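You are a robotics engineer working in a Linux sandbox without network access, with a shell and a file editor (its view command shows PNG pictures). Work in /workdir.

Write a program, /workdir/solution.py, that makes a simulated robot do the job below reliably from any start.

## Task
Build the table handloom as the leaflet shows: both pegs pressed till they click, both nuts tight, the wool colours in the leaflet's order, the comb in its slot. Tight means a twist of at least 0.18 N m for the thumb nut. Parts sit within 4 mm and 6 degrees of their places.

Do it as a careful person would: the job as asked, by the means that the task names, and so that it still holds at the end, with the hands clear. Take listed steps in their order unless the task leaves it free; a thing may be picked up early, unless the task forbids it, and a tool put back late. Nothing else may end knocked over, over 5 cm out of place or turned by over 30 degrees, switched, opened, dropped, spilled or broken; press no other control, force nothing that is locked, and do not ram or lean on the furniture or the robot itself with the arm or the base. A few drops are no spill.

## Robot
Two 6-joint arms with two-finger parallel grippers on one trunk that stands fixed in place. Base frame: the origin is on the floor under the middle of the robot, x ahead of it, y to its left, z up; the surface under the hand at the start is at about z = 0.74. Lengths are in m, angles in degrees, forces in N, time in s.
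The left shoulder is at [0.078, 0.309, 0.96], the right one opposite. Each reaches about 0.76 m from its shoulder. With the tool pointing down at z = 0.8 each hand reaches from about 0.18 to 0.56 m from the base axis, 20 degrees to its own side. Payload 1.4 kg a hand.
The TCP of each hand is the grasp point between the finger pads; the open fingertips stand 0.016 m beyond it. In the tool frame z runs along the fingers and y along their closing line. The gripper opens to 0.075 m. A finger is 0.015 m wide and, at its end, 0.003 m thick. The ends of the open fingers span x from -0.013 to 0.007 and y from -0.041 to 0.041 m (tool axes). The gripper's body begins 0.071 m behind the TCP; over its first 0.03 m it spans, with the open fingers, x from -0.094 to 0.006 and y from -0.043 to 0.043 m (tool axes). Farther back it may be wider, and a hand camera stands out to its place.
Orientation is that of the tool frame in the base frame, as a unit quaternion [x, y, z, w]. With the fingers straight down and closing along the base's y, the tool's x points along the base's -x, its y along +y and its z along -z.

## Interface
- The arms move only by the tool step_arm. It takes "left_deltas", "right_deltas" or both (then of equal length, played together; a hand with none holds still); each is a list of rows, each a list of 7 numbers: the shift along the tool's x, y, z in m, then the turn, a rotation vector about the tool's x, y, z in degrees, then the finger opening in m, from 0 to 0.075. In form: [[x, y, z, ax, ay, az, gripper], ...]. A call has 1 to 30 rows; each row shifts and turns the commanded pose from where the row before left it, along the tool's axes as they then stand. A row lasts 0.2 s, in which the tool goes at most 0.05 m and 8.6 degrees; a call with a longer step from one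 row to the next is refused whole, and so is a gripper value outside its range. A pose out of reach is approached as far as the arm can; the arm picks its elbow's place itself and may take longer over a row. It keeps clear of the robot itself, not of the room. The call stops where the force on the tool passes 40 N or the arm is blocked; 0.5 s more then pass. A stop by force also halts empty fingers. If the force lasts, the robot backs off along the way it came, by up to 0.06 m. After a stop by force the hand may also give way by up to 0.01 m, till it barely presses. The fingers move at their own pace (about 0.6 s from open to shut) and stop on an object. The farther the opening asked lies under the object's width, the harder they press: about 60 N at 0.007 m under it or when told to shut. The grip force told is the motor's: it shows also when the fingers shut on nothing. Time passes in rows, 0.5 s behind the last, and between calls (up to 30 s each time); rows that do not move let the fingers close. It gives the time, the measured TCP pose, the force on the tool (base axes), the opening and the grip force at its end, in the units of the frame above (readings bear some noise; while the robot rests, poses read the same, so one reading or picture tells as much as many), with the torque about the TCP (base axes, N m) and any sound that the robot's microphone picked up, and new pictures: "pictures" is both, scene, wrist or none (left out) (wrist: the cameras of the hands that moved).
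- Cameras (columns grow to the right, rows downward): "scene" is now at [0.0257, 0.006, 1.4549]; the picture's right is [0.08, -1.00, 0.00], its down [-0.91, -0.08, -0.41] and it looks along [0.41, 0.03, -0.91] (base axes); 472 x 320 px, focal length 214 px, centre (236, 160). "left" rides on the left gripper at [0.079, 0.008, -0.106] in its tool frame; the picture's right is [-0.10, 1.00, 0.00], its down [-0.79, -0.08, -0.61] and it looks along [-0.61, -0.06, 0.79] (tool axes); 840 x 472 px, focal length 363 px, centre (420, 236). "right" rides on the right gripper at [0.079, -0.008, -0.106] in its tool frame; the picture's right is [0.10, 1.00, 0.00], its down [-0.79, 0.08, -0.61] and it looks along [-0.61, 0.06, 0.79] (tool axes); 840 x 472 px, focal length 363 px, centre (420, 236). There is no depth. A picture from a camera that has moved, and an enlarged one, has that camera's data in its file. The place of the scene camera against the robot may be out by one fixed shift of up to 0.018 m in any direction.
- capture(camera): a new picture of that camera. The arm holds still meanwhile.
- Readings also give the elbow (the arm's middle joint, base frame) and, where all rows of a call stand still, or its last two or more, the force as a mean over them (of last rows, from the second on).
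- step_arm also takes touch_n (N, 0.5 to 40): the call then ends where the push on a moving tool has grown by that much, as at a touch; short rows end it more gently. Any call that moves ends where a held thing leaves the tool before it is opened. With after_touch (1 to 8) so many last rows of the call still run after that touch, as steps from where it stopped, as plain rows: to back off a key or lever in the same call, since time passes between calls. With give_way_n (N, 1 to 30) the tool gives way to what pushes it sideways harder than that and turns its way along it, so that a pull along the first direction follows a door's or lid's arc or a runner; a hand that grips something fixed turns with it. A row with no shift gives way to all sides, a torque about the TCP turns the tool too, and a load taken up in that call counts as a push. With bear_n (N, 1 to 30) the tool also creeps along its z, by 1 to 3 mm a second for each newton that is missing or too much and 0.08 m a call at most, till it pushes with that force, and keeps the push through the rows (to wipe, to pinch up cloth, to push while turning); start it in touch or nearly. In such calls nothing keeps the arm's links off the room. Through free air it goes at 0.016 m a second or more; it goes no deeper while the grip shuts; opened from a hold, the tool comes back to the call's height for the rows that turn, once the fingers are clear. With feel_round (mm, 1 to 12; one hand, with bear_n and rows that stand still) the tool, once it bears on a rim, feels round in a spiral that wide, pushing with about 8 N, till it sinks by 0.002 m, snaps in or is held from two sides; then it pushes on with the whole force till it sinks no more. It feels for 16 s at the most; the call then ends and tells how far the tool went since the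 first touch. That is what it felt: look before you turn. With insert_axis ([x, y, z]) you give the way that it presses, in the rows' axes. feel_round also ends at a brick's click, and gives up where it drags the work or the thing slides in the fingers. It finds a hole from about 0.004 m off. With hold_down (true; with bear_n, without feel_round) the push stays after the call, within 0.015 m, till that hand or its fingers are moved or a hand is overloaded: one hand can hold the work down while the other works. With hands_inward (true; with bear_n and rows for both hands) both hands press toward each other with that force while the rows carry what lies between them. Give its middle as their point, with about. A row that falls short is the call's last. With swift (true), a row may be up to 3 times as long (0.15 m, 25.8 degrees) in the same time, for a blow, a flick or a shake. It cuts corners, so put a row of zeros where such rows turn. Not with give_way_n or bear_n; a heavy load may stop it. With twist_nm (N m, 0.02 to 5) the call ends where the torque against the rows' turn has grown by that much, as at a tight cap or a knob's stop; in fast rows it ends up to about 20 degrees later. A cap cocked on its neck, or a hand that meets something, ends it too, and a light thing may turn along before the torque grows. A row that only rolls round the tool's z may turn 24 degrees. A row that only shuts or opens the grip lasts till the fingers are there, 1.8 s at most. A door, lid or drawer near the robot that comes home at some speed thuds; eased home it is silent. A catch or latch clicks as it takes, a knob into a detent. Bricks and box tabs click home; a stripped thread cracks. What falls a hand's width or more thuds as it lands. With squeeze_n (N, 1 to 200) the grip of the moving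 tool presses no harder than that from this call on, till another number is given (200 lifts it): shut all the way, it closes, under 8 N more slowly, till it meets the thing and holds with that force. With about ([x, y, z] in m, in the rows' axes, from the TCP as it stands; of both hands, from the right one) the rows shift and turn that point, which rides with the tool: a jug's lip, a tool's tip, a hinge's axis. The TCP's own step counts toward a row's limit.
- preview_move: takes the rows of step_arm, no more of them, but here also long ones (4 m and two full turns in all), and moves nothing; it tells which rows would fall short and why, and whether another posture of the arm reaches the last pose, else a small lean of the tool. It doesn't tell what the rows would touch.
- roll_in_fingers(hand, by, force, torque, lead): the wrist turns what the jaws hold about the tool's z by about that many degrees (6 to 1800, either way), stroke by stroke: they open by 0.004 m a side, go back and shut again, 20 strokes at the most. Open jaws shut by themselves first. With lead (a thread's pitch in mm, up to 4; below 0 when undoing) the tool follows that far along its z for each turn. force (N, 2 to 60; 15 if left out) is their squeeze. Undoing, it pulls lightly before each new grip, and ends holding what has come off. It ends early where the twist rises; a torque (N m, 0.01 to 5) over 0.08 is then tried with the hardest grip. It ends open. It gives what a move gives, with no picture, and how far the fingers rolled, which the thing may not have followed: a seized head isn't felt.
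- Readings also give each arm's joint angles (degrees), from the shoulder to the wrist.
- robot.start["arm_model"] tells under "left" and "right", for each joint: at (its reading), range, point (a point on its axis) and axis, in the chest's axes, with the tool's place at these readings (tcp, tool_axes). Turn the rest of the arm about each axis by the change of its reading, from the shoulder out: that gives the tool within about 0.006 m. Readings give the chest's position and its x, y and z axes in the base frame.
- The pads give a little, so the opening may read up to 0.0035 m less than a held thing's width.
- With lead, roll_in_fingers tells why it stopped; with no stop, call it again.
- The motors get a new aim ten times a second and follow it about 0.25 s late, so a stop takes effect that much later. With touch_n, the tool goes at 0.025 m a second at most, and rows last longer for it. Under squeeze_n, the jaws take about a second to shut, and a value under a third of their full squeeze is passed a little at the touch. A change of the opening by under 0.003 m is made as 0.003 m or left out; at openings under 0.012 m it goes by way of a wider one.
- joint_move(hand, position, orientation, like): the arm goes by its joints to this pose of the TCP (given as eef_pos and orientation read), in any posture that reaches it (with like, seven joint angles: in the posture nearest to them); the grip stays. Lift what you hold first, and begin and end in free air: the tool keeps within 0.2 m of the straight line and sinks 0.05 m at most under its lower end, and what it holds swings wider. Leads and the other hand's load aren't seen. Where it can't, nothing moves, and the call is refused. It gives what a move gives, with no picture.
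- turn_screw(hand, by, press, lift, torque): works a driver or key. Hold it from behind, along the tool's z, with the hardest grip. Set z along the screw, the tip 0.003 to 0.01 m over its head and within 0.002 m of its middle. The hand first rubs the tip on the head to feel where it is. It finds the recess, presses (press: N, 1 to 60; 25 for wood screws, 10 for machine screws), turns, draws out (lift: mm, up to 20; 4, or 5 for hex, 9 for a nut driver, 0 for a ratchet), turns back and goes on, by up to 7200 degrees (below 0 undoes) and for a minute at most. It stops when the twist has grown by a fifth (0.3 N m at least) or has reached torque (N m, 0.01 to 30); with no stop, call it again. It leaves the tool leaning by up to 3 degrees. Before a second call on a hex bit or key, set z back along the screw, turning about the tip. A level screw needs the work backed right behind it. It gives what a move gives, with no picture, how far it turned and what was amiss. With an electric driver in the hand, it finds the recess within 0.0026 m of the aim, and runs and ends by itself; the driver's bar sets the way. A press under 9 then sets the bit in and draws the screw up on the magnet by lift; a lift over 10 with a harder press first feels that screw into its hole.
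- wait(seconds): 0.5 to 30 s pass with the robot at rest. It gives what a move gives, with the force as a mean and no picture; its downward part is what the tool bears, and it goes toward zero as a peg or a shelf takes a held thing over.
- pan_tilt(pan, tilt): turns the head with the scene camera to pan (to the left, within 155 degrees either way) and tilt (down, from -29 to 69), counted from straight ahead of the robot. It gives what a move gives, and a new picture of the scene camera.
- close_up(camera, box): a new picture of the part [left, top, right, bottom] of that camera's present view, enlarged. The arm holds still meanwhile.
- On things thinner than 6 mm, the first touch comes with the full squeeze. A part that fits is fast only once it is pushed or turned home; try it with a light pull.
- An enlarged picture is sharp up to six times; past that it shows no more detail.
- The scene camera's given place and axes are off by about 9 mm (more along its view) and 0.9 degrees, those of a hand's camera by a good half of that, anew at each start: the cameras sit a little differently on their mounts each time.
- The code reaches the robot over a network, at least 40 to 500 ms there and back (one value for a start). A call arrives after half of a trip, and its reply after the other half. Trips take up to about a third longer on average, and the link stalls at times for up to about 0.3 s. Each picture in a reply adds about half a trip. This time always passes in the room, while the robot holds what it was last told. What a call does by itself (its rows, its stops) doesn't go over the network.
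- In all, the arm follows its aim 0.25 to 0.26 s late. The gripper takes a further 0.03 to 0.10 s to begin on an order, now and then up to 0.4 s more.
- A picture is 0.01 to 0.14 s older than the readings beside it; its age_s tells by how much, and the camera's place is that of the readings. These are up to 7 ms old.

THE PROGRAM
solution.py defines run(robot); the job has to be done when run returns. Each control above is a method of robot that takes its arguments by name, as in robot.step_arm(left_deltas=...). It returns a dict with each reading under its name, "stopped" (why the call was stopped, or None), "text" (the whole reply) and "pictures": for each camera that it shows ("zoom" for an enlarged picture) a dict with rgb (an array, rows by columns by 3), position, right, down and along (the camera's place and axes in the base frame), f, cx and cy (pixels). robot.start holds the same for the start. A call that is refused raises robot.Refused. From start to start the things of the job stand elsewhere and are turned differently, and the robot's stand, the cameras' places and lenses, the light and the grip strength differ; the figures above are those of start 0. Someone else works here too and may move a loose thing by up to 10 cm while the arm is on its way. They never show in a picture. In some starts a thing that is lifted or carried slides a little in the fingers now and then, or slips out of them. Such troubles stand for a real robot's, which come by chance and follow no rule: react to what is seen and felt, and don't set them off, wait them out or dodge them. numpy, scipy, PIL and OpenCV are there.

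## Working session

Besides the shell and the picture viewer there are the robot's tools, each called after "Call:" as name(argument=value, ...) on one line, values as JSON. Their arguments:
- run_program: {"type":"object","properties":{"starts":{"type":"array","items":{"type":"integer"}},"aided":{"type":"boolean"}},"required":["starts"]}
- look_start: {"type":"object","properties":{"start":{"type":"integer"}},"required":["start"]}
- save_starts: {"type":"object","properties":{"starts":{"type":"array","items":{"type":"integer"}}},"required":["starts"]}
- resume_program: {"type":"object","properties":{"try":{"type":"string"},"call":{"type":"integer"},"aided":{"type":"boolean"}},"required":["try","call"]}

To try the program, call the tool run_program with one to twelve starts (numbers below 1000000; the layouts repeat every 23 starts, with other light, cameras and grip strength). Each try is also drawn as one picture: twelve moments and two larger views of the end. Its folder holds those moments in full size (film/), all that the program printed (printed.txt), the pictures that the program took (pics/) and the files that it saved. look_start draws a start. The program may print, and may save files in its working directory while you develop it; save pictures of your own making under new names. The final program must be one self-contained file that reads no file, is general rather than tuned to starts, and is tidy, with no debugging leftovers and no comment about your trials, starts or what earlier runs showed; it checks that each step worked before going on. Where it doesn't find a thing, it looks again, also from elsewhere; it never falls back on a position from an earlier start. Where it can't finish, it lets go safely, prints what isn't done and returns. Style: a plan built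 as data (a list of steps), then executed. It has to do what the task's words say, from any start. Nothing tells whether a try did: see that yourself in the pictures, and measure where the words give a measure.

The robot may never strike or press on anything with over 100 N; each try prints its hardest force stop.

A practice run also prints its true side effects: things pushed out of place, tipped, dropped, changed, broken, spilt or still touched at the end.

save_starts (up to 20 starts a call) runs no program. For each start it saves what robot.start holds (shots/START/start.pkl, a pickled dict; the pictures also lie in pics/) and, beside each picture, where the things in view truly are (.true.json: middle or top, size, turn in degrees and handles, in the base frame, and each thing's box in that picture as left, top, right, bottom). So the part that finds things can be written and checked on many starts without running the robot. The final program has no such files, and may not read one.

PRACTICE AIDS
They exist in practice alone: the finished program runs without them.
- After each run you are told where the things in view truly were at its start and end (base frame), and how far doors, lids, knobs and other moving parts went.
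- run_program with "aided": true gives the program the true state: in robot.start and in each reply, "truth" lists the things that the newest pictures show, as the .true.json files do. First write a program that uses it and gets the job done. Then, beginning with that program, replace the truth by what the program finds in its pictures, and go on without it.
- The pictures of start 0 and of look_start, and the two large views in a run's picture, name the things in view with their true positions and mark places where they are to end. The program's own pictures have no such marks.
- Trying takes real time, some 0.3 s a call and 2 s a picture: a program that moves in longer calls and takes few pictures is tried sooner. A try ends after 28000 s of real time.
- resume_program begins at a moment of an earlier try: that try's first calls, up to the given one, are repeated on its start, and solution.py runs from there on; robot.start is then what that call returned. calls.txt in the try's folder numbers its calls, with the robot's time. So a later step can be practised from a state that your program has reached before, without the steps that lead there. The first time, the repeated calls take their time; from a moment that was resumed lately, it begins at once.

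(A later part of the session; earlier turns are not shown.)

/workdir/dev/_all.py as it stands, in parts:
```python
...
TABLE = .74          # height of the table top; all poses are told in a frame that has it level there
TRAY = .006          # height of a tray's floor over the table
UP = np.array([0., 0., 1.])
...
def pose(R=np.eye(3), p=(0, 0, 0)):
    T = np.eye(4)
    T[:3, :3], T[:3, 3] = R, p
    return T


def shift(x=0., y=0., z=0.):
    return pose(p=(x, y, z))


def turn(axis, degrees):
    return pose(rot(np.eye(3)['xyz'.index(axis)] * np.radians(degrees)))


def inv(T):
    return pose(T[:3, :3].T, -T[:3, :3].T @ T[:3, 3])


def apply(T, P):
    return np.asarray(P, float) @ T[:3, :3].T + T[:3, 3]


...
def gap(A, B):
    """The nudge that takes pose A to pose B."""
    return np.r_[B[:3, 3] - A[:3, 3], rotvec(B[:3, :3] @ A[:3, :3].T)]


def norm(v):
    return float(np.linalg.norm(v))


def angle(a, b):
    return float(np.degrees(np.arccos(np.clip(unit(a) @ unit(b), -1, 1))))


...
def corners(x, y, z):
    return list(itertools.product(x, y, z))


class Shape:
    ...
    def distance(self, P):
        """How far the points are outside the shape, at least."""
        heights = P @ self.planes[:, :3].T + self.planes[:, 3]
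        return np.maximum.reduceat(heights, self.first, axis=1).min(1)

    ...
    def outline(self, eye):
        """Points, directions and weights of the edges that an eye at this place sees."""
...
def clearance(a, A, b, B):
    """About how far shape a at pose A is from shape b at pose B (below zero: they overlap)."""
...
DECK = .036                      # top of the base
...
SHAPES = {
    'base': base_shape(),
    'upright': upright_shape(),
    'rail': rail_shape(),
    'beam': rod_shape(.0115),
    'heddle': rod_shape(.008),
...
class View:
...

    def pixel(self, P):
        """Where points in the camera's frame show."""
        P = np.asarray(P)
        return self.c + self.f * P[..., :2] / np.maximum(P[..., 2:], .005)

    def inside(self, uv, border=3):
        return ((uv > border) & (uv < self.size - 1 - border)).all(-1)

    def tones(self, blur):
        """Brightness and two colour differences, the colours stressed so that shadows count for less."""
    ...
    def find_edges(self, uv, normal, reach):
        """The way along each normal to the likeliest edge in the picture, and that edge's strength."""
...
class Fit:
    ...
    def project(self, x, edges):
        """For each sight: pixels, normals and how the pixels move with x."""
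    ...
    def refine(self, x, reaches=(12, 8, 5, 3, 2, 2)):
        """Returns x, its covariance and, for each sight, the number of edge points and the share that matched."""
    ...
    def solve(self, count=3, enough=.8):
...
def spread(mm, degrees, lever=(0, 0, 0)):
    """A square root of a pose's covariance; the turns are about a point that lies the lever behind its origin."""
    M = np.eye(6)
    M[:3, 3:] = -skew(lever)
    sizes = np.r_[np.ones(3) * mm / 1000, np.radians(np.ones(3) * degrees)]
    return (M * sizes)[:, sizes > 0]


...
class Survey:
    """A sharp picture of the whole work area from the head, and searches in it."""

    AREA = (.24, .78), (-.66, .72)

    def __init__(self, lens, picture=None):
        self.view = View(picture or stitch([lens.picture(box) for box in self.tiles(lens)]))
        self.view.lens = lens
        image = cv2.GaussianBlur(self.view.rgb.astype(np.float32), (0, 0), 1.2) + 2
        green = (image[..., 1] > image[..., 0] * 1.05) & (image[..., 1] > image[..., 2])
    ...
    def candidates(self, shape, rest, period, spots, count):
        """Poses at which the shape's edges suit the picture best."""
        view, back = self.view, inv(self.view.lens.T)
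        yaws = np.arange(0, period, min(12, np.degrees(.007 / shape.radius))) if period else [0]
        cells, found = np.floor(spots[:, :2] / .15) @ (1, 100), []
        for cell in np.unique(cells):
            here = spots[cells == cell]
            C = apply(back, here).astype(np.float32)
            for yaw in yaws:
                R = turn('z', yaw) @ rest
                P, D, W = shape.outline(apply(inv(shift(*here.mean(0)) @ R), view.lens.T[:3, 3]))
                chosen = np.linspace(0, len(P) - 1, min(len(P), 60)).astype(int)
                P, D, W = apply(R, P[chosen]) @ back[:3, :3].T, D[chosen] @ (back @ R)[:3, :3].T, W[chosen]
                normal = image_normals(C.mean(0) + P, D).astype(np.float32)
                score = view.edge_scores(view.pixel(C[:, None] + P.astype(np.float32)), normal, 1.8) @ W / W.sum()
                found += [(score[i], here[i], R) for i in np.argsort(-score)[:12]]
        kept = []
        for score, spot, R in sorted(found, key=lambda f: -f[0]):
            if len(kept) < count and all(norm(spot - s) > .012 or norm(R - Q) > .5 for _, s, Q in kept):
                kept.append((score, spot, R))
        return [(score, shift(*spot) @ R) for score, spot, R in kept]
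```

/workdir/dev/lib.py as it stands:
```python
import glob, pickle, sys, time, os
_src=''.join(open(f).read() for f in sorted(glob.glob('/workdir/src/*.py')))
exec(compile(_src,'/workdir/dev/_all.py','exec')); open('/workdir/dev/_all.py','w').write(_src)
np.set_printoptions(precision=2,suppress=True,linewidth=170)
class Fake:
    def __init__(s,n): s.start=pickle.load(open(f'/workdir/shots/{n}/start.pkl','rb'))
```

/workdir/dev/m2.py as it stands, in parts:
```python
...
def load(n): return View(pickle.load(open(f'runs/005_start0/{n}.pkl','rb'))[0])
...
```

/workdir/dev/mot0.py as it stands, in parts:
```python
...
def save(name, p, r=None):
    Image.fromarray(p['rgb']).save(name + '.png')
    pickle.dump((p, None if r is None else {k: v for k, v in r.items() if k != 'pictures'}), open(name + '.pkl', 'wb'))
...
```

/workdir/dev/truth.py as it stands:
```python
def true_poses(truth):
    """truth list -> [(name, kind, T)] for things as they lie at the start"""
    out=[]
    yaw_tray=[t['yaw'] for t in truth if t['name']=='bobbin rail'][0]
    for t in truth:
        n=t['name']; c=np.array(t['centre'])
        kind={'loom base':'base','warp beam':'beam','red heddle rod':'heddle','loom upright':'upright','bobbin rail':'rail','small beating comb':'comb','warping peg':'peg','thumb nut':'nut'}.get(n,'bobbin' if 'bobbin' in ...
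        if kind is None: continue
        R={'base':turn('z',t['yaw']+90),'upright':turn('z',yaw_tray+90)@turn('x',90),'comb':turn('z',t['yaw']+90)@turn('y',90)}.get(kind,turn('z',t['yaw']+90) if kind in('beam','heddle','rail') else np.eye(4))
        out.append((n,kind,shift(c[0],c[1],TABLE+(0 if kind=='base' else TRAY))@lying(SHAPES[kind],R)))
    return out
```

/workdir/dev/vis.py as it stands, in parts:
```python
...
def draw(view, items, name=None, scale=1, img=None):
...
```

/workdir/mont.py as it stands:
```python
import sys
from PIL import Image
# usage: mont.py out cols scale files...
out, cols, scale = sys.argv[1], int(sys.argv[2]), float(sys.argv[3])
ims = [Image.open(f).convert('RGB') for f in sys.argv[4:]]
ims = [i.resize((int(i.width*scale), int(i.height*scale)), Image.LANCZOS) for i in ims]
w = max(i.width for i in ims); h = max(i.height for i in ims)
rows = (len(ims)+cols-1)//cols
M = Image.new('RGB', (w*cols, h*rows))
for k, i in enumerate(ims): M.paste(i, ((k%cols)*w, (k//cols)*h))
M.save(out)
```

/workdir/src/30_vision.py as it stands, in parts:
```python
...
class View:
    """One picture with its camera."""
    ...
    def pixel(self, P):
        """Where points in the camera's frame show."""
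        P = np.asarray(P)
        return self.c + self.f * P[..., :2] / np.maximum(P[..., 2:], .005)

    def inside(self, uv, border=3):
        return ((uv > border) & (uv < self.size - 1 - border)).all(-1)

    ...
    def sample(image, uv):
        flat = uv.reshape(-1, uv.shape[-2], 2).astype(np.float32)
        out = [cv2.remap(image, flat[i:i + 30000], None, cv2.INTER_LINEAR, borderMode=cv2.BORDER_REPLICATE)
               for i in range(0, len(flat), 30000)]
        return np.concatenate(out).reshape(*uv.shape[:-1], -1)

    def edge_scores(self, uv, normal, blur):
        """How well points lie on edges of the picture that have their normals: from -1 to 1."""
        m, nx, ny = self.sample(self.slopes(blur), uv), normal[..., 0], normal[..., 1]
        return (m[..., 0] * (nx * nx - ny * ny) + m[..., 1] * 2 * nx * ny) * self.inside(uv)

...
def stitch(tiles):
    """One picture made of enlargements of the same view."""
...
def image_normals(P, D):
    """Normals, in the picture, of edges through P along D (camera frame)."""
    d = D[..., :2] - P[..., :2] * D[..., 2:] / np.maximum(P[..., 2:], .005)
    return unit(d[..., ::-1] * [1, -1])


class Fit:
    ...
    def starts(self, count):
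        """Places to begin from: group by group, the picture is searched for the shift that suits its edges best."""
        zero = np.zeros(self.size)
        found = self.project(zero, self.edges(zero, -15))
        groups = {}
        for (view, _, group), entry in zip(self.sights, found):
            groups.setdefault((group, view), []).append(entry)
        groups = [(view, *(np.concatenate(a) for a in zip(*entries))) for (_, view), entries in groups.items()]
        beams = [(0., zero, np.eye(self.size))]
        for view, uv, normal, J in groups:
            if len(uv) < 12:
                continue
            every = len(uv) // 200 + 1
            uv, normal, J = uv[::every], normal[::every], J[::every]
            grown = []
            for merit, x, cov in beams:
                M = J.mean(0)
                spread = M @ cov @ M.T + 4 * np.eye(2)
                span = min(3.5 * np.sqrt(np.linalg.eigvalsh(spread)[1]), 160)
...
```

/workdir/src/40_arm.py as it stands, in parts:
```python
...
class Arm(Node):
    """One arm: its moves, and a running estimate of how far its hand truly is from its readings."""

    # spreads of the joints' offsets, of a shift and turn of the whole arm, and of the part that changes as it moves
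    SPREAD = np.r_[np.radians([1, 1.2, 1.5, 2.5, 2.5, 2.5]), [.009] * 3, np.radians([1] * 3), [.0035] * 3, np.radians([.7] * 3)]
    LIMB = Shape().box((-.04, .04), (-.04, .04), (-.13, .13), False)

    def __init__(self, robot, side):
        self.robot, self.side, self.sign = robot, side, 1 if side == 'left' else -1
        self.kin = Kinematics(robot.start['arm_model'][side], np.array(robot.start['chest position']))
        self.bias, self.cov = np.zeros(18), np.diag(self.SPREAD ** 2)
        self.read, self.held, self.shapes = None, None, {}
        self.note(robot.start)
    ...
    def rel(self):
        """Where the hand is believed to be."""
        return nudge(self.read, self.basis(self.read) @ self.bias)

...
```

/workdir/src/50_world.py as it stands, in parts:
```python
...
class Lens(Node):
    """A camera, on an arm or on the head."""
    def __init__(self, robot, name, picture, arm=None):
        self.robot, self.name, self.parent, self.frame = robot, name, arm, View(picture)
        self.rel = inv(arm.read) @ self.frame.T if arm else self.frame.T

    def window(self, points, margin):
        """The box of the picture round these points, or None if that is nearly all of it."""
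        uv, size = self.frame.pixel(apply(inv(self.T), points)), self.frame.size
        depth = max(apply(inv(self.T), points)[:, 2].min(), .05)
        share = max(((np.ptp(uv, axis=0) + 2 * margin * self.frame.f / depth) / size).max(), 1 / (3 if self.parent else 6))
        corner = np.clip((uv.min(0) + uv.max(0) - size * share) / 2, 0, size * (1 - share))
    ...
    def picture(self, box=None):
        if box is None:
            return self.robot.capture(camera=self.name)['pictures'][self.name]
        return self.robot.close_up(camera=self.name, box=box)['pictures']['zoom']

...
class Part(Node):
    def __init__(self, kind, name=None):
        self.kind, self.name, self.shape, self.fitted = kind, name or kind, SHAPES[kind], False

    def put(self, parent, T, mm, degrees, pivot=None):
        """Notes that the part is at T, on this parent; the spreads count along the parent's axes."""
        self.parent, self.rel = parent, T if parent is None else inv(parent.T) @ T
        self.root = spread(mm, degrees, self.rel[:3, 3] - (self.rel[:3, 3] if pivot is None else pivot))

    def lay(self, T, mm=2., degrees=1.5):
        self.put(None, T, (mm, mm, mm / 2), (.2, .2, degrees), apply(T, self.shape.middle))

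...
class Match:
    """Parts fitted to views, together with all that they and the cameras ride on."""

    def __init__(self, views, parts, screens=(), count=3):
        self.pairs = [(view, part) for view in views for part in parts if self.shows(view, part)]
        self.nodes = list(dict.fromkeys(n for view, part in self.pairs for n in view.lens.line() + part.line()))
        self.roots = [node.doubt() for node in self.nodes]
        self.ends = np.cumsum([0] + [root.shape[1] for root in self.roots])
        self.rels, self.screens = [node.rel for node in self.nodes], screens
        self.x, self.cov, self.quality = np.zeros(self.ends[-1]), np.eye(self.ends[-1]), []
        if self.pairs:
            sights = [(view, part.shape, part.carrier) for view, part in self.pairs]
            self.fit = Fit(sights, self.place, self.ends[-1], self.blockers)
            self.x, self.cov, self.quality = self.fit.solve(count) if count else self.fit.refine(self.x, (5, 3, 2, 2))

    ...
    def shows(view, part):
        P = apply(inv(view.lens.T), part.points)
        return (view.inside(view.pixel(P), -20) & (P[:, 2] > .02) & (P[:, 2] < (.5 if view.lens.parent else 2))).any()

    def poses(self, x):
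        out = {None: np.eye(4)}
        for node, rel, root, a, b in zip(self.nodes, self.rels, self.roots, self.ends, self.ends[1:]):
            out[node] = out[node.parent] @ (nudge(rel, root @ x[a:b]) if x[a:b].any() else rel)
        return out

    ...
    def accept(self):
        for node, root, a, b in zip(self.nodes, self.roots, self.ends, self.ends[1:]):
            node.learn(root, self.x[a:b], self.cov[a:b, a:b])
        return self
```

```bash
cd /workdir; cat > src/55_survey.py <<'E'
# ---------------------------------------------------------------- finding parts

SAME = np.eye(4)
# For each kind: a point inside it that shows its colour, and the ways it may lie, the usual one first
# (its turn, and after how many degrees of yaw it looks the same again).
RESTS = {
    'base': ((0, 0, DECK), [(SAME, 360)]),
    'upright': ((0, 0, .085), [(turn('x', 90), 360), (turn('x', -90), 360), (turn('y', 90), 360)]),
    'rail': ((0, 0, .007), [(SAME, 180), (turn('y', 90), 360)]),
    'beam': ((0, 0, 0), [(SAME, 180)]),
    'heddle': ((0, 0, 0), [(SAME, 180)]),
    'comb': ((0, 0, .06), [(turn('y', 90), 360)]),
    'nut': ((0, 0, .009), [(SAME, 0), (turn('x', 180), 0), (turn('x', 90), 360)]),
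    'peg': ((0, 0, .015), [(SAME, 0), (turn('x', 90), 360)]),
    'bobbin': ((0, 0, .012), [(SAME, 0), (turn('x', 90), 180)]),
}
# Redness, blueness and brightness against the table cloth's (logarithms), in the light and in the shade.
WOOD, WALNUT = [(.32, -.19, .1), (.40, -.34, -.65)], [(.2, .11, .15), (.40, -.06, -.6)]
TINTS = {
    'base': WALNUT, 'rail': WALNUT, 'comb': WALNUT, 'upright': WOOD, 'beam': WOOD, 'peg': WOOD,
    'heddle': [(.7, .08, -.6), (1.1, .05, -1.3)], 'nut': [(.35, -.62, -.1), (.5, -.95, -.6)],
    'red': [(.8, .05, -.8), (1.3, .04, -1.9)], 'blue': [(-.03, .55, -.7), (-.05, .85, -1.7)],
    'cream': [(.19, -.05, .3), (.23, -.1, -.5)], 'green': [(-.3, -.25, -.3), (-.47, -.4, -1.2)],
    'yellow': [(.33, -.65, .1), (.4, -.92, -.7)], 'black': [(.12, .08, -1.), (.25, .08, -2.2)],
}


def off_colour(tint, name):
    """How far tints lie from the range that this part shows."""
    weight = np.array([1, 1, .12])
    a, b = np.array(TINTS[name]) * weight
    along = np.clip((tint * weight - a) @ (b - a) / ((b - a) @ (b - a)), 0, 1)
    return np.linalg.norm(tint * weight - a - along[..., None] * (b - a), axis=-1) / (1 + norm(a[:2]))


class Survey:
    """A sharp picture of the whole work area from the head, and searches in it."""

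    AREA = (.24, .78), (-.66, .72)

    def __init__(self, lens, picture=None):
        self.view = View(picture or stitch([lens.picture(box) for box in self.tiles(lens)]))
        self.view.lens = lens
        image = cv2.GaussianBlur(self.view.rgb.astype(np.float32), (0, 0), 1.2) + 2
        green = (image[..., 1] > image[..., 0] * 1.05) & (image[..., 1] > image[..., 2])
        image = np.log(image / np.median(image[green], 0).astype(np.float32))
        self.tints = np.dstack([image[..., 0] - image[..., 1], image[..., 2] - image[..., 1], image[..., 1]])

    def tiles(self, lens):
        frame = lens.frame
        uv = frame.pixel(apply(inv(lens.T), corners(*self.AREA, (TABLE,))))
        low, high = np.maximum(uv.min(0), 0), np.minimum(uv.max(0), frame.size)
        size = frame.size * frame.f / 720
        xs, ys = (np.linspace(a, b - s, int(np.ceil((b - a) / (s - 2)))) for a, b, s in zip(low, high, size))
        return [[float(v) for v in (x, y, x + size[0], y + size[1])] for y in ys for x in xs]

    def tint(self, P):
        uv = self.view.pixel(apply(inv(self.view.lens.T), P))
        return np.where(self.view.inside(uv)[..., None], View.sample(self.tints, uv), 9.)

    def cloth(self, P):
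        red, blue, light = np.moveaxis(self.tint(P), -1, 0)
        return (np.abs(red) < .13) & (np.abs(blue) < .13) & (light > -1.3)

    def grid(self, step, z):
        x, y = (np.arange(a, b, step) for a, b in self.AREA)
        return np.stack(np.broadcast_arrays(x[:, None], y[None], z), -1)

    def spots(self, part, step, height, others):
        """Places on whatever lies under them where the part's colour shows at that height and no other part is."""
        table = self.grid(step, TABLE)
        bare = cv2.blur(self.cloth(table).astype(np.float32), (int(.06 / step),) * 2) > .4
        layers = [table + UP * TRAY * (~bare & (part.kind != 'base'))[..., None]]
        for base in others:
            if base.kind == 'base':
                deck = table + UP * DECK
                layers.append(np.where((np.abs(apply(inv(base.T), deck)[..., :2]) < (.08, .135)).all(-1)[..., None], deck, 9))
        found = []
        for layer in layers:
            fits = off_colour(self.tint(layer + UP * height), part.colour) < .065
            found.append(layer[cv2.dilate(fits.astype(np.uint8), np.ones((3, 3))) > 0])
        found = np.vstack(found)
        found = found[found[:, 2] < 1]
        for other in others:
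            if len(found):
                found = found[other.shape.distance(apply(inv(other.T), found + UP * (height + .001))) > 0]
        return found

    def candidates(self, shape, rest, period, spots, count):
        """Poses at which the shape's edges suit the picture best."""
        view, back = self.view, inv(self.view.lens.T)
        yaws = np.arange(0, period, min(12, np.degrees(.008 / shape.radius))) if period else [0]
        cells, found = np.floor(spots[:, :2] / .15) @ (1, 100), []
        for cell in np.unique(cells):
            here = spots[cells == cell]
            C = apply(back, here).astype(np.float32)
            for yaw in yaws:
                R = turn('z', yaw) @ rest
                P, D, W = shape.outline(apply(inv(shift(*here.mean(0)) @ R), view.lens.T[:3, 3]))
                chosen = np.linspace(0, len(P) - 1, min(len(P), 70)).astype(int)
                P, D, W = apply(R, P[chosen]) @ back[:3, :3].T, D[chosen] @ (back @ R)[:3, :3].T, W[chosen]
                normal = image_normals(C.mean(0) + P, D).astype(np.float32)
                score = view.edge_scores(view.pixel(C[:, None] + P.astype(np.float32)), normal, 1.8) @ W / W.sum()
                found += [(score[i], here[i], R) for i in np.argsort(-score)[:6]]
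        kept = []
        for score, spot, R in sorted(found, key=lambda f: -f[0]):
            if len(kept) < count and all(norm(spot - s) > .012 or norm(R - Q) > .5 for _, s, Q in kept):
                kept.append((score, spot, R))
        return [(score, shift(*spot) @ R) for score, spot, R in kept]

    def find(self, part, others, screens=()):
        """Where the part lies, among others whose places are known; None if it does not show."""
        core, rests = RESTS[part.kind]
        best, trial = (.62, None), Part(part.kind)
        for R, period in rests:
            x, y, z = apply(R, core)
            floor = apply(R, part.shape.skin)[:, 2].min()
            spots = self.spots(part, .004 if period else .002, z - floor, others)
            for score, T in self.candidates(part.shape, shift(-x, -y, -floor) @ R, period, spots, 6):
                trial.put(None, T, (4, 4, 2), (.5, .5, 3), apply(T, core))
                count, share = Match([self.view], [trial], screens, 0).accept().share(trial)
                off = off_colour(self.tint(apply(trial.T, core) + .002 * np.eye(3)), part.colour).min()
                merit = share + .3 * (score - .4) - 2 * max(0, off - .04)
                if count > 25 and merit > best[0] and all(clearance(part.shape, trial.T, o.shape, o.T) > -.004 for o in others):
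                    best = merit, trial.T
            if best[0] > (.7 if part.kind == 'comb' else .8):
                break
        self.merit = best[0]
        return best[1]


E
python - <<'E'
s=open('/workdir/src/50_world.py').read()
s=s.replace("""    def __init__(self, kind, name=None):
        self.kind, self.name, self.shape, self.fitted = kind, name or kind, SHAPES[kind], False
""","""    def __init__(self, kind, colour=None):
        self.kind, self.colour, self.shape, self.fitted = kind, colour or kind, SHAPES[kind], False
        self.name = f'{colour} {kind}' if colour else kind
""")
open('/workdir/src/50_world.py','w').write(s)
s=open('/workdir/src/30_vision.py').read()
s=s.replace("""        beams = [(0., zero, np.eye(self.size))]
        for view, uv, normal, J in groups:
""","""        for view, uv, normal, J in list(groups):
            if len(uv) > 60 and np.ptp(uv, axis=0).max() > 200:
                along = uv[:, np.ptp(uv, axis=0).argmax()]
                groups += [(view, uv[k], normal[k], J[k]) for k in (along < along.mean(), along >= along.mean())]
        beams = [(0., zero, np.eye(self.size))]
        for view, uv, normal, J in groups:
""").replace('"""Places to begin from: group by group, the picture is searched for the shift that suits its edges best."""','"""Places to begin from: for each group, then for its halves, the shift that suits its edges best is sought."""')
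open('/workdir/src/30_vision.py','w').write(s)
E
cat > dev/t.py <<'E'
exec(open('/workdir/dev/lib.py').read()); exec(open('/workdir/dev/truth.py').read())
for n in map(int,sys.argv[1:]):
    d=pickle.load(open(f'runs/009_start{n}/survey.pkl','rb'))
    lens=Lens(None,'scene',d['full'])
    S=Survey(lens,stitch(d['tiles']))
    t=time.time(); known=[]; mer=[]
    tr=true_poses(d['truth'])
    for p in [Part('base'),Part('heddle')]+[Part('bobbin',c) for c in 'red blue green yellow black cream'.split()]+[Part(k) for k in 'beam beam rail upright upright comb nut nut peg peg'.split()]:
        T=S.find(p,known); mer.append(S.merit)
        if T is not None: p.lay(T); known.append(p)
    lens.root=spread(9,.9)
    for p in known: p.put(None,p.T,(20,20,.3),(.1,.1,2))
    m=Match([S.view],known,count=0).accept()
    m=Match([S.view],known,count=0).accept()
    print(n,'%.1fs'%(time.time()-t),len(known),np.array(mer))
    err=[]
    for name,kind,T in tr:
        q=apply(T,SHAPES[kind].middle)
        p=min([p for p in known if p.kind==kind and (kind!='bobbin' or p.colour in name)],key=lambda p:norm(p.middle-q))
        err.append((p.middle-q)*1e3)
    err=np.array(err); print('   mean',err.mean(0),'max dev',np.abs(err-err.mean(0)).max(0), 'tilt',max(angle(p.T[:3,2],UP) for p in known if p.kind in('nut','peg','bobbin','rail')))
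E
python dev/t.py 0 1 2 3 4 5 & python dev/t.py 6 7 8 9 10 11 > /tmp/o; wait; cat /tmp/o
```

```text
Traceback (most recent call last):
  File "/workdir/dev/t.py", line 7, in <module>
    tr=true_poses(d['truth'])
  File "<string>", line 10, in true_poses
NameError: name 'lying' is not defined
Traceback (most recent call last):
  File "/workdir/dev/t.py", line 7, in <module>
    tr=true_poses(d['truth'])
  File "<string>", line 10, in true_poses
NameError: name 'lying' is not defined
```

```bash
cd /workdir; cat >> dev/truth.py <<'E'
def lying(shape, R):
    middle = apply(R, shape.middle)
    return shift(-middle[0], -middle[1], -apply(R, shape.skin)[:, 2].min()) @ R
E
export OMP_NUM_THREADS=1; python dev/t.py 0 1 2 3 4 5 & python dev/t.py 6 7 8 9 10 11 > /tmp/o; wait; cat /tmp/o
```

```text
0 28.2s 18 [1.04 0.99 0.99 0.99 1.03 1.06 1.   0.97 0.91 0.81 0.9  0.64 0.64 0.72 1.1  1.1  1.   0.93]
   mean [12.89 -6.37 -0.23] max dev [11.25  3.76  0.78] tilt 0.25545179236968646
1 23.3s 18 [1.07 1.05 0.95 1.01 1.03 1.01 1.07 0.98 0.91 0.87 0.94 0.89 0.7  0.73 1.11 1.11 1.04 1.02]
   mean [ -4.33 -22.9   -0.28] max dev [6.83 2.65 0.86] tilt 0.4777031680837454
2 23.3s 18 [1.02 0.86 0.93 1.01 0.94 1.01 0.98 0.97 0.91 0.91 0.68 0.9  0.87 0.74 1.11 1.11 0.98 0.88]
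   mean [-2.74  1.5  -0.27] max dev [23.17  2.2   0.74] tilt 0.2531289607605134
3 37.5s 17 [0.69 0.83 1.03 1.01 1.01 1.01 1.04 0.89 0.85 0.77 0.67 0.76 0.62 0.93 1.11 1.11 0.95 0.91]
   mean [ 4.31 -2.64  0.06] max dev [ 6.13 78.92  0.58] tilt 0.2084197609439325
4 25.2s 17 [1.06 0.85 0.98 1.   1.03 1.03 0.97 0.9  0.89 0.87 0.94 0.85 0.62 0.65 1.11 1.1  0.98 0.96]
   mean [ 9.33 -3.12  0.13] max dev [17.55 84.13  1.69] tilt 0.29499439863218924
5 23.4s 18 [0.8  0.84 0.94 1.04 1.04 1.03 1.01 0.99 0.89 0.84 0.82 0.91 0.88 0.87 1.11 1.11 0.98 0.98]
   mean [ 3.03 13.28  0.2 ] max dev [4.7  3.98 0.94] tilt 0.4669299136785235
6 19.5s 18 [1.04 1.04 0.95 0.9  1.04 1.03 0.85 0.96 0.99 0.97 0.91 0.86 0.89 0.86 0.94 0.67 1.04 1.03]
   mean [-5.56  0.4   0.08] max dev [9.28 6.36 4.9 ] tilt 89.97861260926666
7 29.8s 17 [1.07 0.78 0.97 0.93 0.94 0.98 0.96 0.91 0.8  0.8  0.77 0.8  0.79 0.67 1.11 1.11 0.95 0.62]
   mean [16.12 21.48  0.11] max dev [3.41 3.67 1.36] tilt 0.40808227472101477
8 16.8s 18 [1.05 0.71 0.94 0.97 0.9  0.99 1.03 0.95 0.84 0.82 0.91 0.86 0.83 0.64 1.11 1.1  0.99 0.91]
   mean [15.44 -5.41 -0.37] max dev [21.19  3.81  0.85] tilt 0.24277060224369218
9 29.8s 14 [0.62 0.98 0.96 1.04 0.96 1.03 0.96 0.93 0.88 0.86 0.62 0.62 0.62 0.89 1.12 1.1  0.91 0.82]Traceback (most recent call last):
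  File "/workdir/dev/t.py", line 19, in <module>
    p=min([p for p in known if p.kind==kind and (kind!='bobbin' or p.colour in name)],key=lambda p:norm(p.middle-q))
ValueError: min() iterable argument is empty
```

```bash
cd /workdir; cat > dev/draw.py <<'E'
def overlay(m, path=None, scale=1., x=None):
    """draws a Match (before or after accept) on its views"""
    from PIL import Image
    views=list(dict.fromkeys(v for v,_ in m.pairs)); ims={}
    if not views: return
    for v in views:
        ims[v]=cv2.resize(v.rgb,None,fx=scale,fy=scale,interpolation=cv2.INTER_CUBIC).copy()
    x=m.x if x is None else x
    edges=m.fit.edges(x)
    for (v,p),(uv,normal,_) in zip(m.pairs,m.fit.project(x,edges)):
        if len(uv)<3: continue
        d,s=v.find_edges(uv,normal,2)
        for q,ok in zip(uv,(np.abs(d)<1.2)&(s>.015)):
            c=tuple(int(round(((a+.5)*scale-.5)*8)) for a in q)
            cv2.circle(ims[v],c,7,(0,255,0) if ok else (255,0,255),-1,cv2.LINE_AA,3)
    ims=list(ims.values())
    out=np.zeros((max(i.shape[0] for i in ims),sum(i.shape[1] for i in ims),3),np.uint8); k=0
    for i in ims: out[:i.shape[0],k:k+i.shape[1]]=i; k+=i.shape[1]
    if path: Image.fromarray(out).save(path,quality=88)
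    return out
E
cat > dev/t.py <<'E'
exec(open('/workdir/dev/lib.py').read()); exec(open('/workdir/dev/truth.py').read()); exec(open('/workdir/dev/draw.py').read())
for n in map(int,sys.argv[1:]):
    d=pickle.load(open(f'runs/009_start{n}/survey.pkl','rb'))
    lens=Lens(None,'scene',d['full']); lens.root=spread(9,.9)
    S=Survey(lens,stitch(d['tiles']))
    parts=[]
    for name,kind,T in true_poses(d['truth']):
        p=Part(kind,name); p.lay(T,1,.7); parts.append(p)
    t=time.time(); T0=lens.T
    m=Match([S.view],parts).accept()
    print(n,'%.1fs'%(time.time()-t),gap(T0,lens.T)*[1e3,1e3,1e3,57,57,57],np.array([m.share(p)[1] for p in parts]))
    overlay(m,f'v/o{n}.png',1.5)
E
python dev/t.py 3 5 9 10; python mont.py v/a.png 1 1 v/o3.png v/o9.png
```

```text
3 1.0s [ 12.56  -2.8  -21.28  -0.06   0.4   -0.37] [0.97 0.83 0.75 0.87 0.87 0.86 0.9  0.98 0.91 0.93 0.96 0.89 0.94 0.63 0.9  1.  ]
5 0.6s [  3.08 -12.27 -15.84  -0.37  -0.17   0.26] [0.96 0.82 0.81 0.89 0.91 0.9  0.91 0.85 0.92 0.97 0.96 0.96 0.92 0.63 0.94 1.  ]
9 1.4s [-0.47 10.1   1.66 -1.81  0.4  -0.97] [0.4  0.56 0.3  0.34 0.79 0.72 0.54 0.29 0.27 0.2  0.31 0.2  0.29 0.8  0.13 0.99]
10 0.5s [-3.75  0.75 -9.78 -0.91  0.17  0.22] [0.98 0.82 0.88 0.93 0.88 0.9  0.91 0.8  0.98 0.95 0.92 0.95 0.97 0.6  0.97 1.  ]
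```

View /workdir/v/a.png

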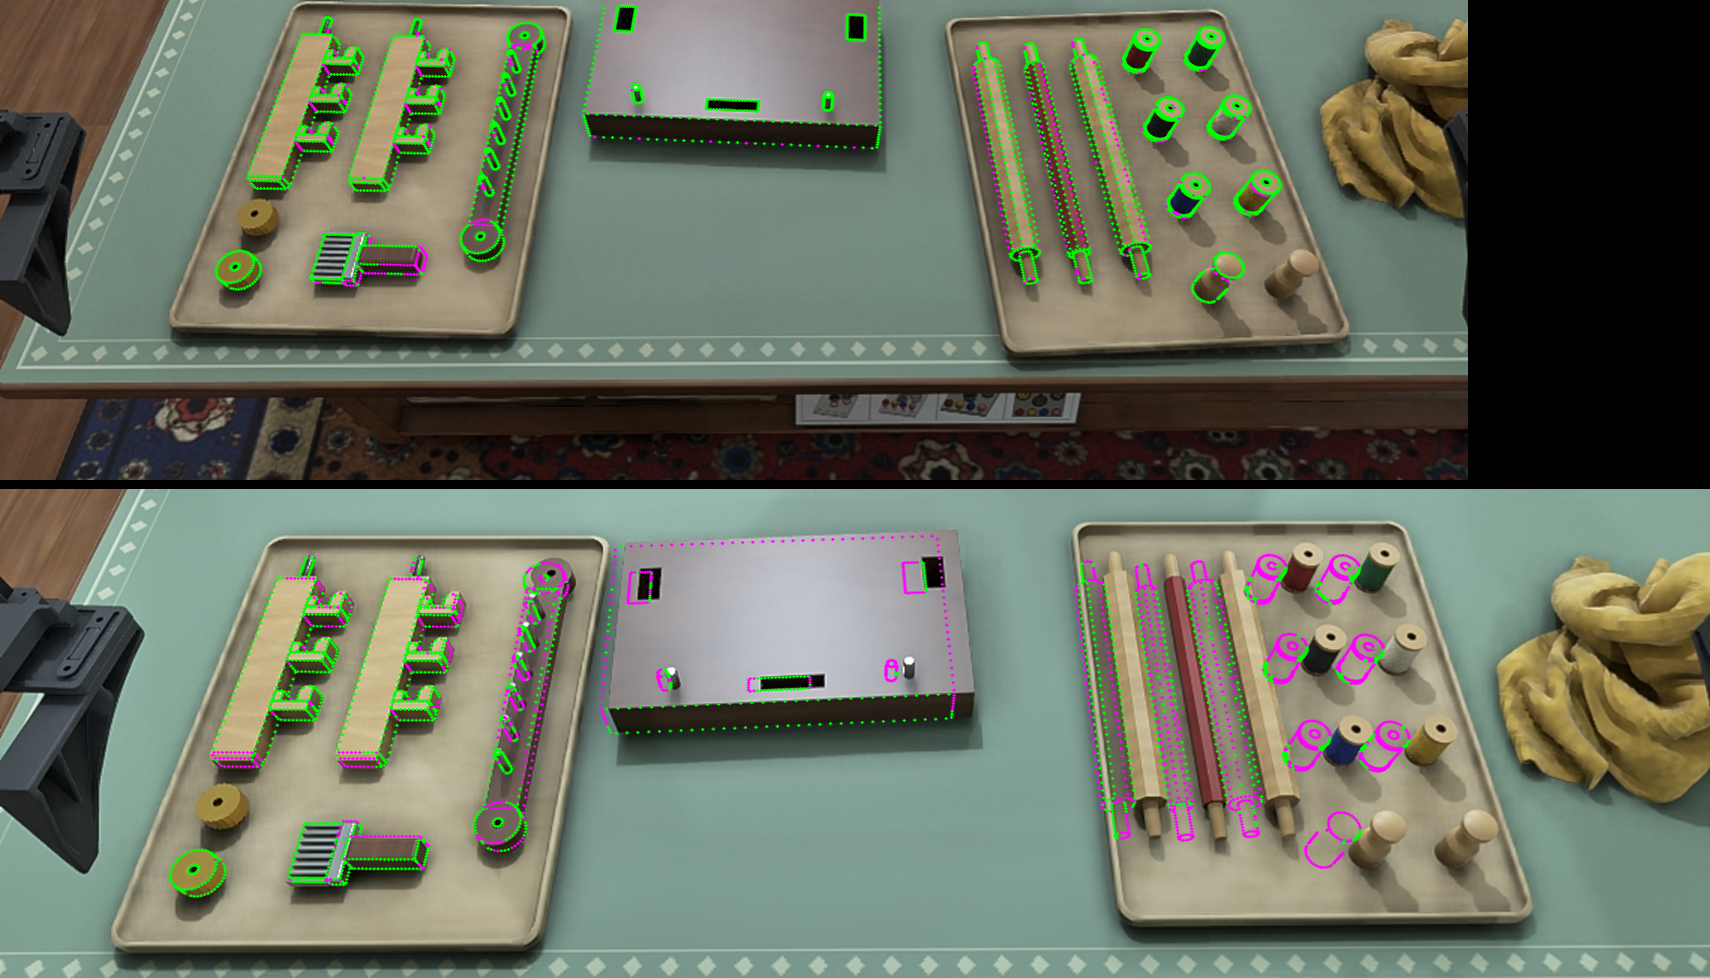

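```bash
cd /workdir; python - <<'E'
s=open('/workdir/src/50_world.py').read()
s=s.replace("""        self.rel = inv(arm.read) @ self.frame.T if arm else self.frame.T
""","""        self.rel = inv(arm.read) @ self.frame.T if arm else self.frame.T
        self.root = np.kron(np.eye(2), self.rel[:3, :3]) @ (spread((3, 3.5, 6), .3) if arm else spread((12, 12, 22), .9))

    def learn(self, root, x, cov):
        super().learn(root, x, cov)
        self.root = root @ np.linalg.cholesky(cov)
""")
s=s.replace("screens=(), count=3):","screens=(), reaches=None):").replace("self.fit.solve(count) if count else self.fit.refine(self.x, (5, 3, 2, 2))","self.fit.refine(self.x, reaches) if reaches else self.fit.solve()")
open('/workdir/src/50_world.py','w').write(s)
s=open('/workdir/src/55_survey.py').read()
i=s.index('    def find(self')
s=s[:i]+'''    def find(self, part, others, screens=()):
        """Looks for the part among others whose places are known, and tells whether it was found."""
        core, rests = RESTS[part.kind]
        best = .65, None, None
        for R, period in rests:
            x, y, z = apply(R, core)
            floor = apply(R, part.shape.skin)[:, 2].min()
            spots = self.spots(part, .004 if period else .002, z - floor, others)
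            for score, T in self.candidates(part.shape, shift(-x, -y, -floor) @ R, period, spots, 6):
                trial = Part(part.kind)
                trial.put(None, T, (20, 20, 1.5), (.4, .4, 4), apply(T, core))
                match = Match([self.view], [trial], screens, (12, 9, 6, 4, 2, 2) if part.kind == 'base' else (6, 4, 2, 2))
                count, share = match.share(trial)
                T = match.poses(match.x)[trial]
                off = off_colour(self.tint(apply(T, core) + .002 * np.eye(3)), part.colour).min()
                merit = share + .3 * (score - .4) - 2 * max(0, off - .04)
                if count > 25 and merit > best[0] and all(clearance(part.shape, T, o.shape, o.T) > -.004 for o in others):
                    best = merit, match, T
            if best[0] > (.7 if part.kind == 'comb' else .8):
                break
        self.merit, match, T = best
        if match:
            match.accept()
            part.lay(T)
        return bool(match)


'''
open('/workdir/src/55_survey.py','w').write(s)
s=open('/workdir/src/40_arm.py').read()
s=s.replace("[.009] * 3","[.016] * 3")
open('/workdir/src/40_arm.py','w').write(s)
E
cat > dev/tsurvey.py <<'E'
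exec(open('/workdir/dev/lib.py').read()); exec(open('/workdir/dev/truth.py').read()); exec(open('/workdir/dev/draw.py').read())
for n in map(int,sys.argv[1:]):
    d=pickle.load(open(f'runs/009_start{n}/survey.pkl','rb'))
    lens=Lens(None,'scene',d['full'])
    S=Survey(lens,stitch(d['tiles']))
    t=time.time(); known=[]; mer=[]
    tr=true_poses(d['truth'])
    for p in [Part('base'),Part('heddle')]+[Part('bobbin',c) for c in 'red blue green yellow black cream'.split()]+[Part(k) for k in 'beam beam rail upright upright comb nut nut peg peg'.split()]:
        if S.find(p,known): known.append(p)
        mer.append(S.merit)
    lens.root=spread(5,.4)
    for p in known: p.put(None,p.T,(20,20,.5),(.3,.3,2),p.middle)
    m=Match([S.view],known,(),(6,4,3,2,2,2)).accept()
    overlay(m,f'v/o{n}.png',1.)
    print(n,'%.1fs'%(time.time()-t),len(known),np.array(mer))
    err=[]
    for name,kind,T in tr:
        q=apply(T,SHAPES[kind].middle)
        c=[p for p in known if p.kind==kind and (kind!='bobbin' or p.colour in name)]
        if c: err.append(np.r_[(min(c,key=lambda p:norm(p.middle-q)).middle-q)*1e3,q])
    err=np.array(err); A=np.c_[np.ones(len(err)),err[:,3:5]]; res=err[:,:3]-A@np.linalg.lstsq(A,err[:,:3],rcond=None)[0]
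    print('   mean',err[:,:3].mean(0),'max dev',np.abs(err-err.mean(0)).max(0)[:3],'res',np.abs(res).max(0), 'tilt %.1f'%max(angle(p.T[:3,2],UP) for p in known if p.kind in('nut','peg','bobbin','rail')))
E
export OMP_NUM_THREADS=1; python dev/tsurvey.py 0 1 2 3 4 5 & python dev/tsurvey.py 6 7 8 9 10 11 > /tmp/o; wait; cat /tmp/o
```

```text
0 25.7s 18 [1.04 1.01 1.   0.99 1.02 1.04 1.   0.95 0.94 0.85 0.9  0.84 0.66 0.71 1.11 1.11 1.   0.94]
   mean [12.92 -0.65 -0.05] max dev [9.07 3.34 0.38] res [5.22 0.83 0.29] tilt 0.1
1 18.9s 18 [1.06 1.04 0.94 1.01 1.03 1.03 1.08 0.96 0.93 0.88 0.94 0.9  0.88 0.7  1.11 1.11 1.04 1.  ]
   mean [ -0.54 -17.43  -0.04] max dev [3.35 2.83 0.33] res [1.26 0.93 0.28] tilt 0.2
2 29.0s 17 [1.03 0.87 0.91 1.02 0.94 1.03 0.99 0.96 0.93 0.9  0.65 0.91 0.88 0.72 1.11 1.11 0.99 0.87]
   mean [-3.6   3.45 -0.04] max dev [2.68 2.35 0.36] res [0.99 0.63 0.29] tilt 0.2
3 39.5s 16 [0.97 0.82 1.03 1.   1.   1.   1.01 0.9  0.9  0.86 0.86 0.65 0.65 0.75 1.1  1.11 0.95 0.92]
   mean [ 3.81  3.74 -0.04] max dev [4.48 3.3  0.27] res [1.59 1.03 0.25] tilt 0.1
4 35.2s 17 [1.04 0.84 0.96 1.   1.02 1.03 0.95 0.89 0.89 0.87 0.94 0.84 0.65 0.69 1.11 1.11 0.98 0.95]
   mean [14.44 -3.06 -0.05] max dev [20.17 83.25  0.36] res [15.49 67.89  0.26] tilt 0.1
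5 28.5s 18 [1.01 0.87 0.98 1.02 1.05 1.03 1.   0.98 0.93 0.86 0.87 0.89 0.88 0.7  1.11 1.1  0.99 0.98]
   mean [ 3.66 11.48 -0.04] max dev [4.5  3.51 0.32] res [1.07 1.04 0.27] tilt 0.2
6 30.2s 18 [1.04 1.04 0.95 0.91 1.05 1.03 0.84 0.94 0.98 0.99 0.93 0.72 0.87 0.8  0.92 0.73 1.03 1.03]
   mean [0.14 0.56 0.27] max dev [12.13  2.84  4.65] res [5.34 0.73 3.28] tilt 90.0
7 34.9s 15 [1.06 0.75 0.97 0.93 0.98 0.98 0.95 0.93 0.81 0.8  0.65 0.85 0.79 0.65 1.11 1.11 0.95 0.65]
   mean [14.69 14.89 -0.03] max dev [4.34 3.79 0.37] res [1.09 0.9  0.35] tilt 0.1
8 22.2s 18 [1.06 0.74 0.97 0.99 0.93 1.01 1.02 0.96 0.85 0.82 0.94 0.87 0.85 0.72 1.11 1.11 1.   0.9 ]
   mean [15.8  -4.45 -0.05] max dev [20.88  4.12  0.34] res [19.82  3.46  0.33] tilt 0.1
9 27.2s 18 [0.97 0.92 1.01 1.01 1.01 1.02 1.   0.96 0.93 0.87 0.91 0.86 0.66 0.77 1.11 1.11 0.98 0.92]
   mean [ 6.44  3.72 -0.03] max dev [12.09  2.89  0.29] res [5.95 0.73 0.23] tilt 0.1
10 24.2s 18 [1.05 0.95 0.89 1.06 0.99 1.04 1.06 0.96 0.95 0.85 0.92 0.9  0.89 0.73 1.11 1.11 0.99 0.94]
   mean [10.05  3.9  -0.03] max dev [1.27 2.44 0.31] res [1.29 0.68 0.27] tilt 0.1
11 30.3s 18 [0.99 0.91 0.96 1.01 1.01 1.03 1.   0.98 0.93 0.82 0.91 0.87 0.84 0.72 1.11 1.1  1.01 0.94]
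   mean [ 2.49 -0.66 -0.06] max dev [6.59 3.72 0.33] res [0.8  0.76 0.24] tilt 0.2
```

```bash
cd /workdir; python - <<'E'
s=open('/workdir/src/55_survey.py').read()
i=s.index('    def spots(self')
s=s[:i]+'''    def spots(self, part, paint, step, height, others):
        """Places on whatever lies under them where the part's colour shows at that height and no other part is."""
        table = self.grid(step, TABLE)
        bare = cv2.blur(self.cloth(table).astype(np.float32), (int(.06 / step),) * 2) > .4
        layers = [(table + UP * TRAY * (~bare & (part.kind != 'base'))[..., None], True)]
        for base in others:
            if base.kind == 'base':
                deck = table + UP * DECK
                layers.append((deck, (np.abs(apply(inv(base.T), deck)[..., :2]) < (.08, .135)).all(-1)))
        found = []
        for layer, there in layers:
            uv = self.pixel(layer + UP * height)
            fits = (View.sample(paint, uv)[..., 0] > .3) & self.view.inside(uv) & there
            found.append(layer[cv2.dilate(fits.astype(np.uint8), np.ones((3, 3))) > 0])
        found = np.vstack(found)
        for other in others:
            if len(found):
                found = found[other.shape.distance(apply(inv(other.T), found + UP * (height + .001))) > 0]
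        return found

    def candidates(self, shape, paint, rest, period, spots, count):
        """Poses at which the shape's edges and colour suit the picture best."""
        view, back = self.view, inv(self.view.lens.T)
        flesh = np.random.default_rng(0).uniform(shape.skin.min(0), shape.skin.max(0), (600, 3))
        flesh = flesh[shape.distance(flesh) < -.002][:30]
        yaws = np.arange(0, period, min(12, np.degrees(.008 / shape.radius))) if period else [0]
        cells, found = np.floor(spots[:, :2] / .15) @ (1, 100), []
        for cell in np.unique(cells):
            here = spots[cells == cell]
            C = apply(back, here).astype(np.float32)[:, None]
            for yaw in yaws:
                R = turn('z', yaw) @ rest
                seen = pose(back[:3, :3]) @ R
                colour = View.sample(paint, view.pixel(C + apply(seen, flesh).astype(np.float32))).mean((1, 2))
                good = np.flatnonzero(colour > .25)
                if len(good):
                    P, D, W = shape.outline(apply(inv(shift(*here.mean(0)) @ R), view.lens.T[:3, 3]))
                    chosen = np.linspace(0, len(P) - 1, min(len(P), 90)).astype(int)
                    P, D, W = apply(seen, P[chosen]), D[chosen] @ seen[:3, :3].T, W[chosen]
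                    normal = image_normals(C.mean(0) + P, D)
                    score = view.edge_scores(view.pixel(C[good] + P), normal, 1.8) @ W / W.sum() + .5 * colour[good]
                    found += [(score[i], here[good[i]], R) for i in np.argsort(-score)[:6]]
        kept = []
        for score, spot, R in sorted(found, key=lambda f: -f[0]):
            if len(kept) < count and all(norm(spot - s) > .009 or norm(R - Q) > .5 for _, s, Q in kept):
                kept.append((score, spot, R))
        return [(score, shift(*spot) @ R) for score, spot, R in kept]

    def find(self, part, others, screens=()):
        """Looks for the part among others whose places are known, and tells whether it was found."""
        core, rests = RESTS[part.kind]
        paint = np.exp(-(off_colour(self.tints, part.colour) / .055) ** 2).astype(np.float32)
        best = .68, None, None
        for R, period in rests:
            x, y, z = apply(R, core)
            floor = apply(R, part.shape.skin)[:, 2].min()
            spots = self.spots(part, paint, .003 if period else .002, z - floor, others)
            for score, T in self.candidates(part.shape, paint, shift(-x, -y, -floor) @ R, period, spots, 6):
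                trial = Part(part.kind)
                trial.put(None, T, (20, 20, 1.5), (.4, .4, 4), apply(T, core))
                match = Match([self.view], [trial], screens, (12, 9, 6, 4, 2, 2) if part.kind == 'base' else (6, 4, 3, 2))
                count, share = match.share(trial)
                T, merit = match.poses(match.x)[trial], share + .5 * (score - .8)
                if count > 25 and merit > best[0] and all(clearance(part.shape, T, o.shape, o.T) > -.004 for o in others):
                    best = merit, match, T
            if best[0] > .8:
                break
        self.merit, match, T = best
        if match:
            match.accept()
            part.lay(T)
        return bool(match)


'''
s=s.replace("""    def tint(self, P):
        uv = self.view.pixel(apply(inv(self.view.lens.T), P))
        return np.where(self.view.inside(uv)[..., None], View.sample(self.tints, uv), 9.)

    def cloth(self, P):
        red, blue, light = np.moveaxis(self.tint(P), -1, 0)
        return (np.abs(red) < .13) & (np.abs(blue) < .13) & (light > -1.3)
""","""    def pixel(self, P):
        return self.view.pixel(apply(inv(self.view.lens.T), P))

    def cloth(self, P):
        \"\"\"At which of the points the bare table cloth shows.\"\"\"
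        uv = self.pixel(P)
        red, blue, light = np.moveaxis(View.sample(self.tints, uv), -1, 0)
        return (np.abs(red) < .13) & (np.abs(blue) < .13) & (light > -1.3) & self.view.inside(uv)
""").replace("np.array([1, 1, .12])","np.float32([1, 1, .12])").replace("a, b = np.array(TINTS[name]) * weight","a, b = np.float32(TINTS[name]) * weight")
open('/workdir/src/55_survey.py','w').write(s)
E
export OMP_NUM_THREADS=1; python dev/tsurvey.py 0 1 2 3 4 5 & python dev/tsurvey.py 6 7 8 9 10 11 > /tmp/o; wait; cat /tmp/o
```

```text
0 25.0s 17 [1.12 1.04 0.95 0.87 0.99 1.01 0.89 0.92 1.01 0.89 0.91 0.94 0.91 0.68 1.22 1.22 1.05 1.01]
   mean [11.35 -1.   -0.05] max dev [3.69 2.6  0.36] res [1.31 0.82 0.23] tilt 0.1
1 23.0s 17 [1.16 1.09 0.9  0.83 0.99 0.98 0.95 0.92 0.95 0.93 0.92 0.9  0.89 0.68 1.19 1.18 1.11 1.06]
   mean [ -2.16 -16.84  -0.03] max dev [3.59 3.15 0.28] res [1.07 0.64 0.24] tilt 0.2
2 22.3s 17 [1.09 0.94 0.87 0.96 0.92 0.99 0.93 0.91 0.99 0.97 0.88 0.95 0.95 0.68 1.2  1.2  1.03 0.91]
   mean [-4.49  4.53 -0.04] max dev [3.63 2.32 0.36] res [0.98 0.62 0.25] tilt 0.2
3 22.0s 17 [0.98 0.87 0.97 0.89 0.94 0.98 0.93 0.68 0.95 0.93 0.83 0.87 0.86 0.71 1.2  1.21 0.99 0.96]
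   mean [ 1.93  4.61 -0.04] max dev [4.28 3.27 0.3 ] res [1.68 1.08 0.26] tilt 0.1
4 22.4s 17 [1.13 0.91 0.92 0.89 0.97 0.98 0.89 0.82 0.96 0.93 0.94 0.88 0.87 0.68 1.22 1.21 1.01 1.01]
   mean [11.38 -7.71 -0.04] max dev [1.35 3.38 0.38] res [1.23 0.79 0.26] tilt 0.1
5 25.8s 17 [1.05 0.91 0.95 0.98 1.03 1.   0.95 0.92 0.98 0.94 0.88 0.93 0.91 0.68 1.2  1.2  1.03 1.01]
   mean [ 3.35 11.74 -0.04] max dev [4.88 3.6  0.32] res [0.88 0.82 0.22] tilt 0.2
6 26.7s 16 [1.11 1.09 0.83 0.77 0.89 0.94 0.68 0.88 1.05 1.02 0.92 0.94 0.91 0.68 0.98 0.82 1.07 1.02]
   mean [ 2.13  0.64 -0.03] max dev [40.41  4.95  0.14] res [26.41  3.31  0.15] tilt 90.1
7 27.0s 16 [1.1  0.82 0.96 0.88 0.96 0.92 0.9  0.87 0.87 0.84 0.81 0.86 0.77 0.68 1.22 1.21 0.99 0.68]
   mean [14.23 15.26 -0.02] max dev [4.55 3.46 0.44] res [1.12 0.92 0.43] tilt 0.1
8 18.7s 17 [1.1  0.92 0.91 0.89 0.87 0.97 0.9  0.88 0.85 0.79 0.94 0.84 0.81 0.68 1.19 1.18 1.06 0.98]
   mean [15.41 -3.76 -0.03] max dev [1.48 2.86 0.31] res [0.99 0.61 0.3 ] tilt 0.1
9 21.4s 17 [1.04 0.98 0.96 0.93 0.96 1.01 0.94 0.91 0.97 0.91 0.88 0.93 0.86 0.68 1.23 1.22 1.03 1.  ]
   mean [ 7.76  0.69 -0.02] max dev [8.04 3.2  0.26] res [1.15 0.67 0.21] tilt 0.1
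10 22.7s 17 [1.11 0.97 0.84 0.97 0.94 0.98 0.98 0.89 0.98 0.86 0.88 0.92 0.91 0.68 1.19 1.18 1.03 1.  ]
   mean [ 8.8   3.15 -0.02] max dev [1.83 2.9  0.31] res [0.71 0.64 0.24] tilt 0.1
11 22.4s 17 [1.03 0.94 0.92 0.88 0.97 0.99 0.89 0.9  0.99 0.86 0.86 0.9  0.87 0.68 1.2  1.21 1.07 1.  ]
   mean [ 0.73 -0.29 -0.06] max dev [7.48 3.99 0.32] res [0.79 0.74 0.22] tilt 0.2
```

```bash
cd /workdir; python mont.py v/a.png 3 .75 runs/005_start0/l[0-6]z.png runs/005_start0/r[0-1]z.png
```

```text
(no output)
```

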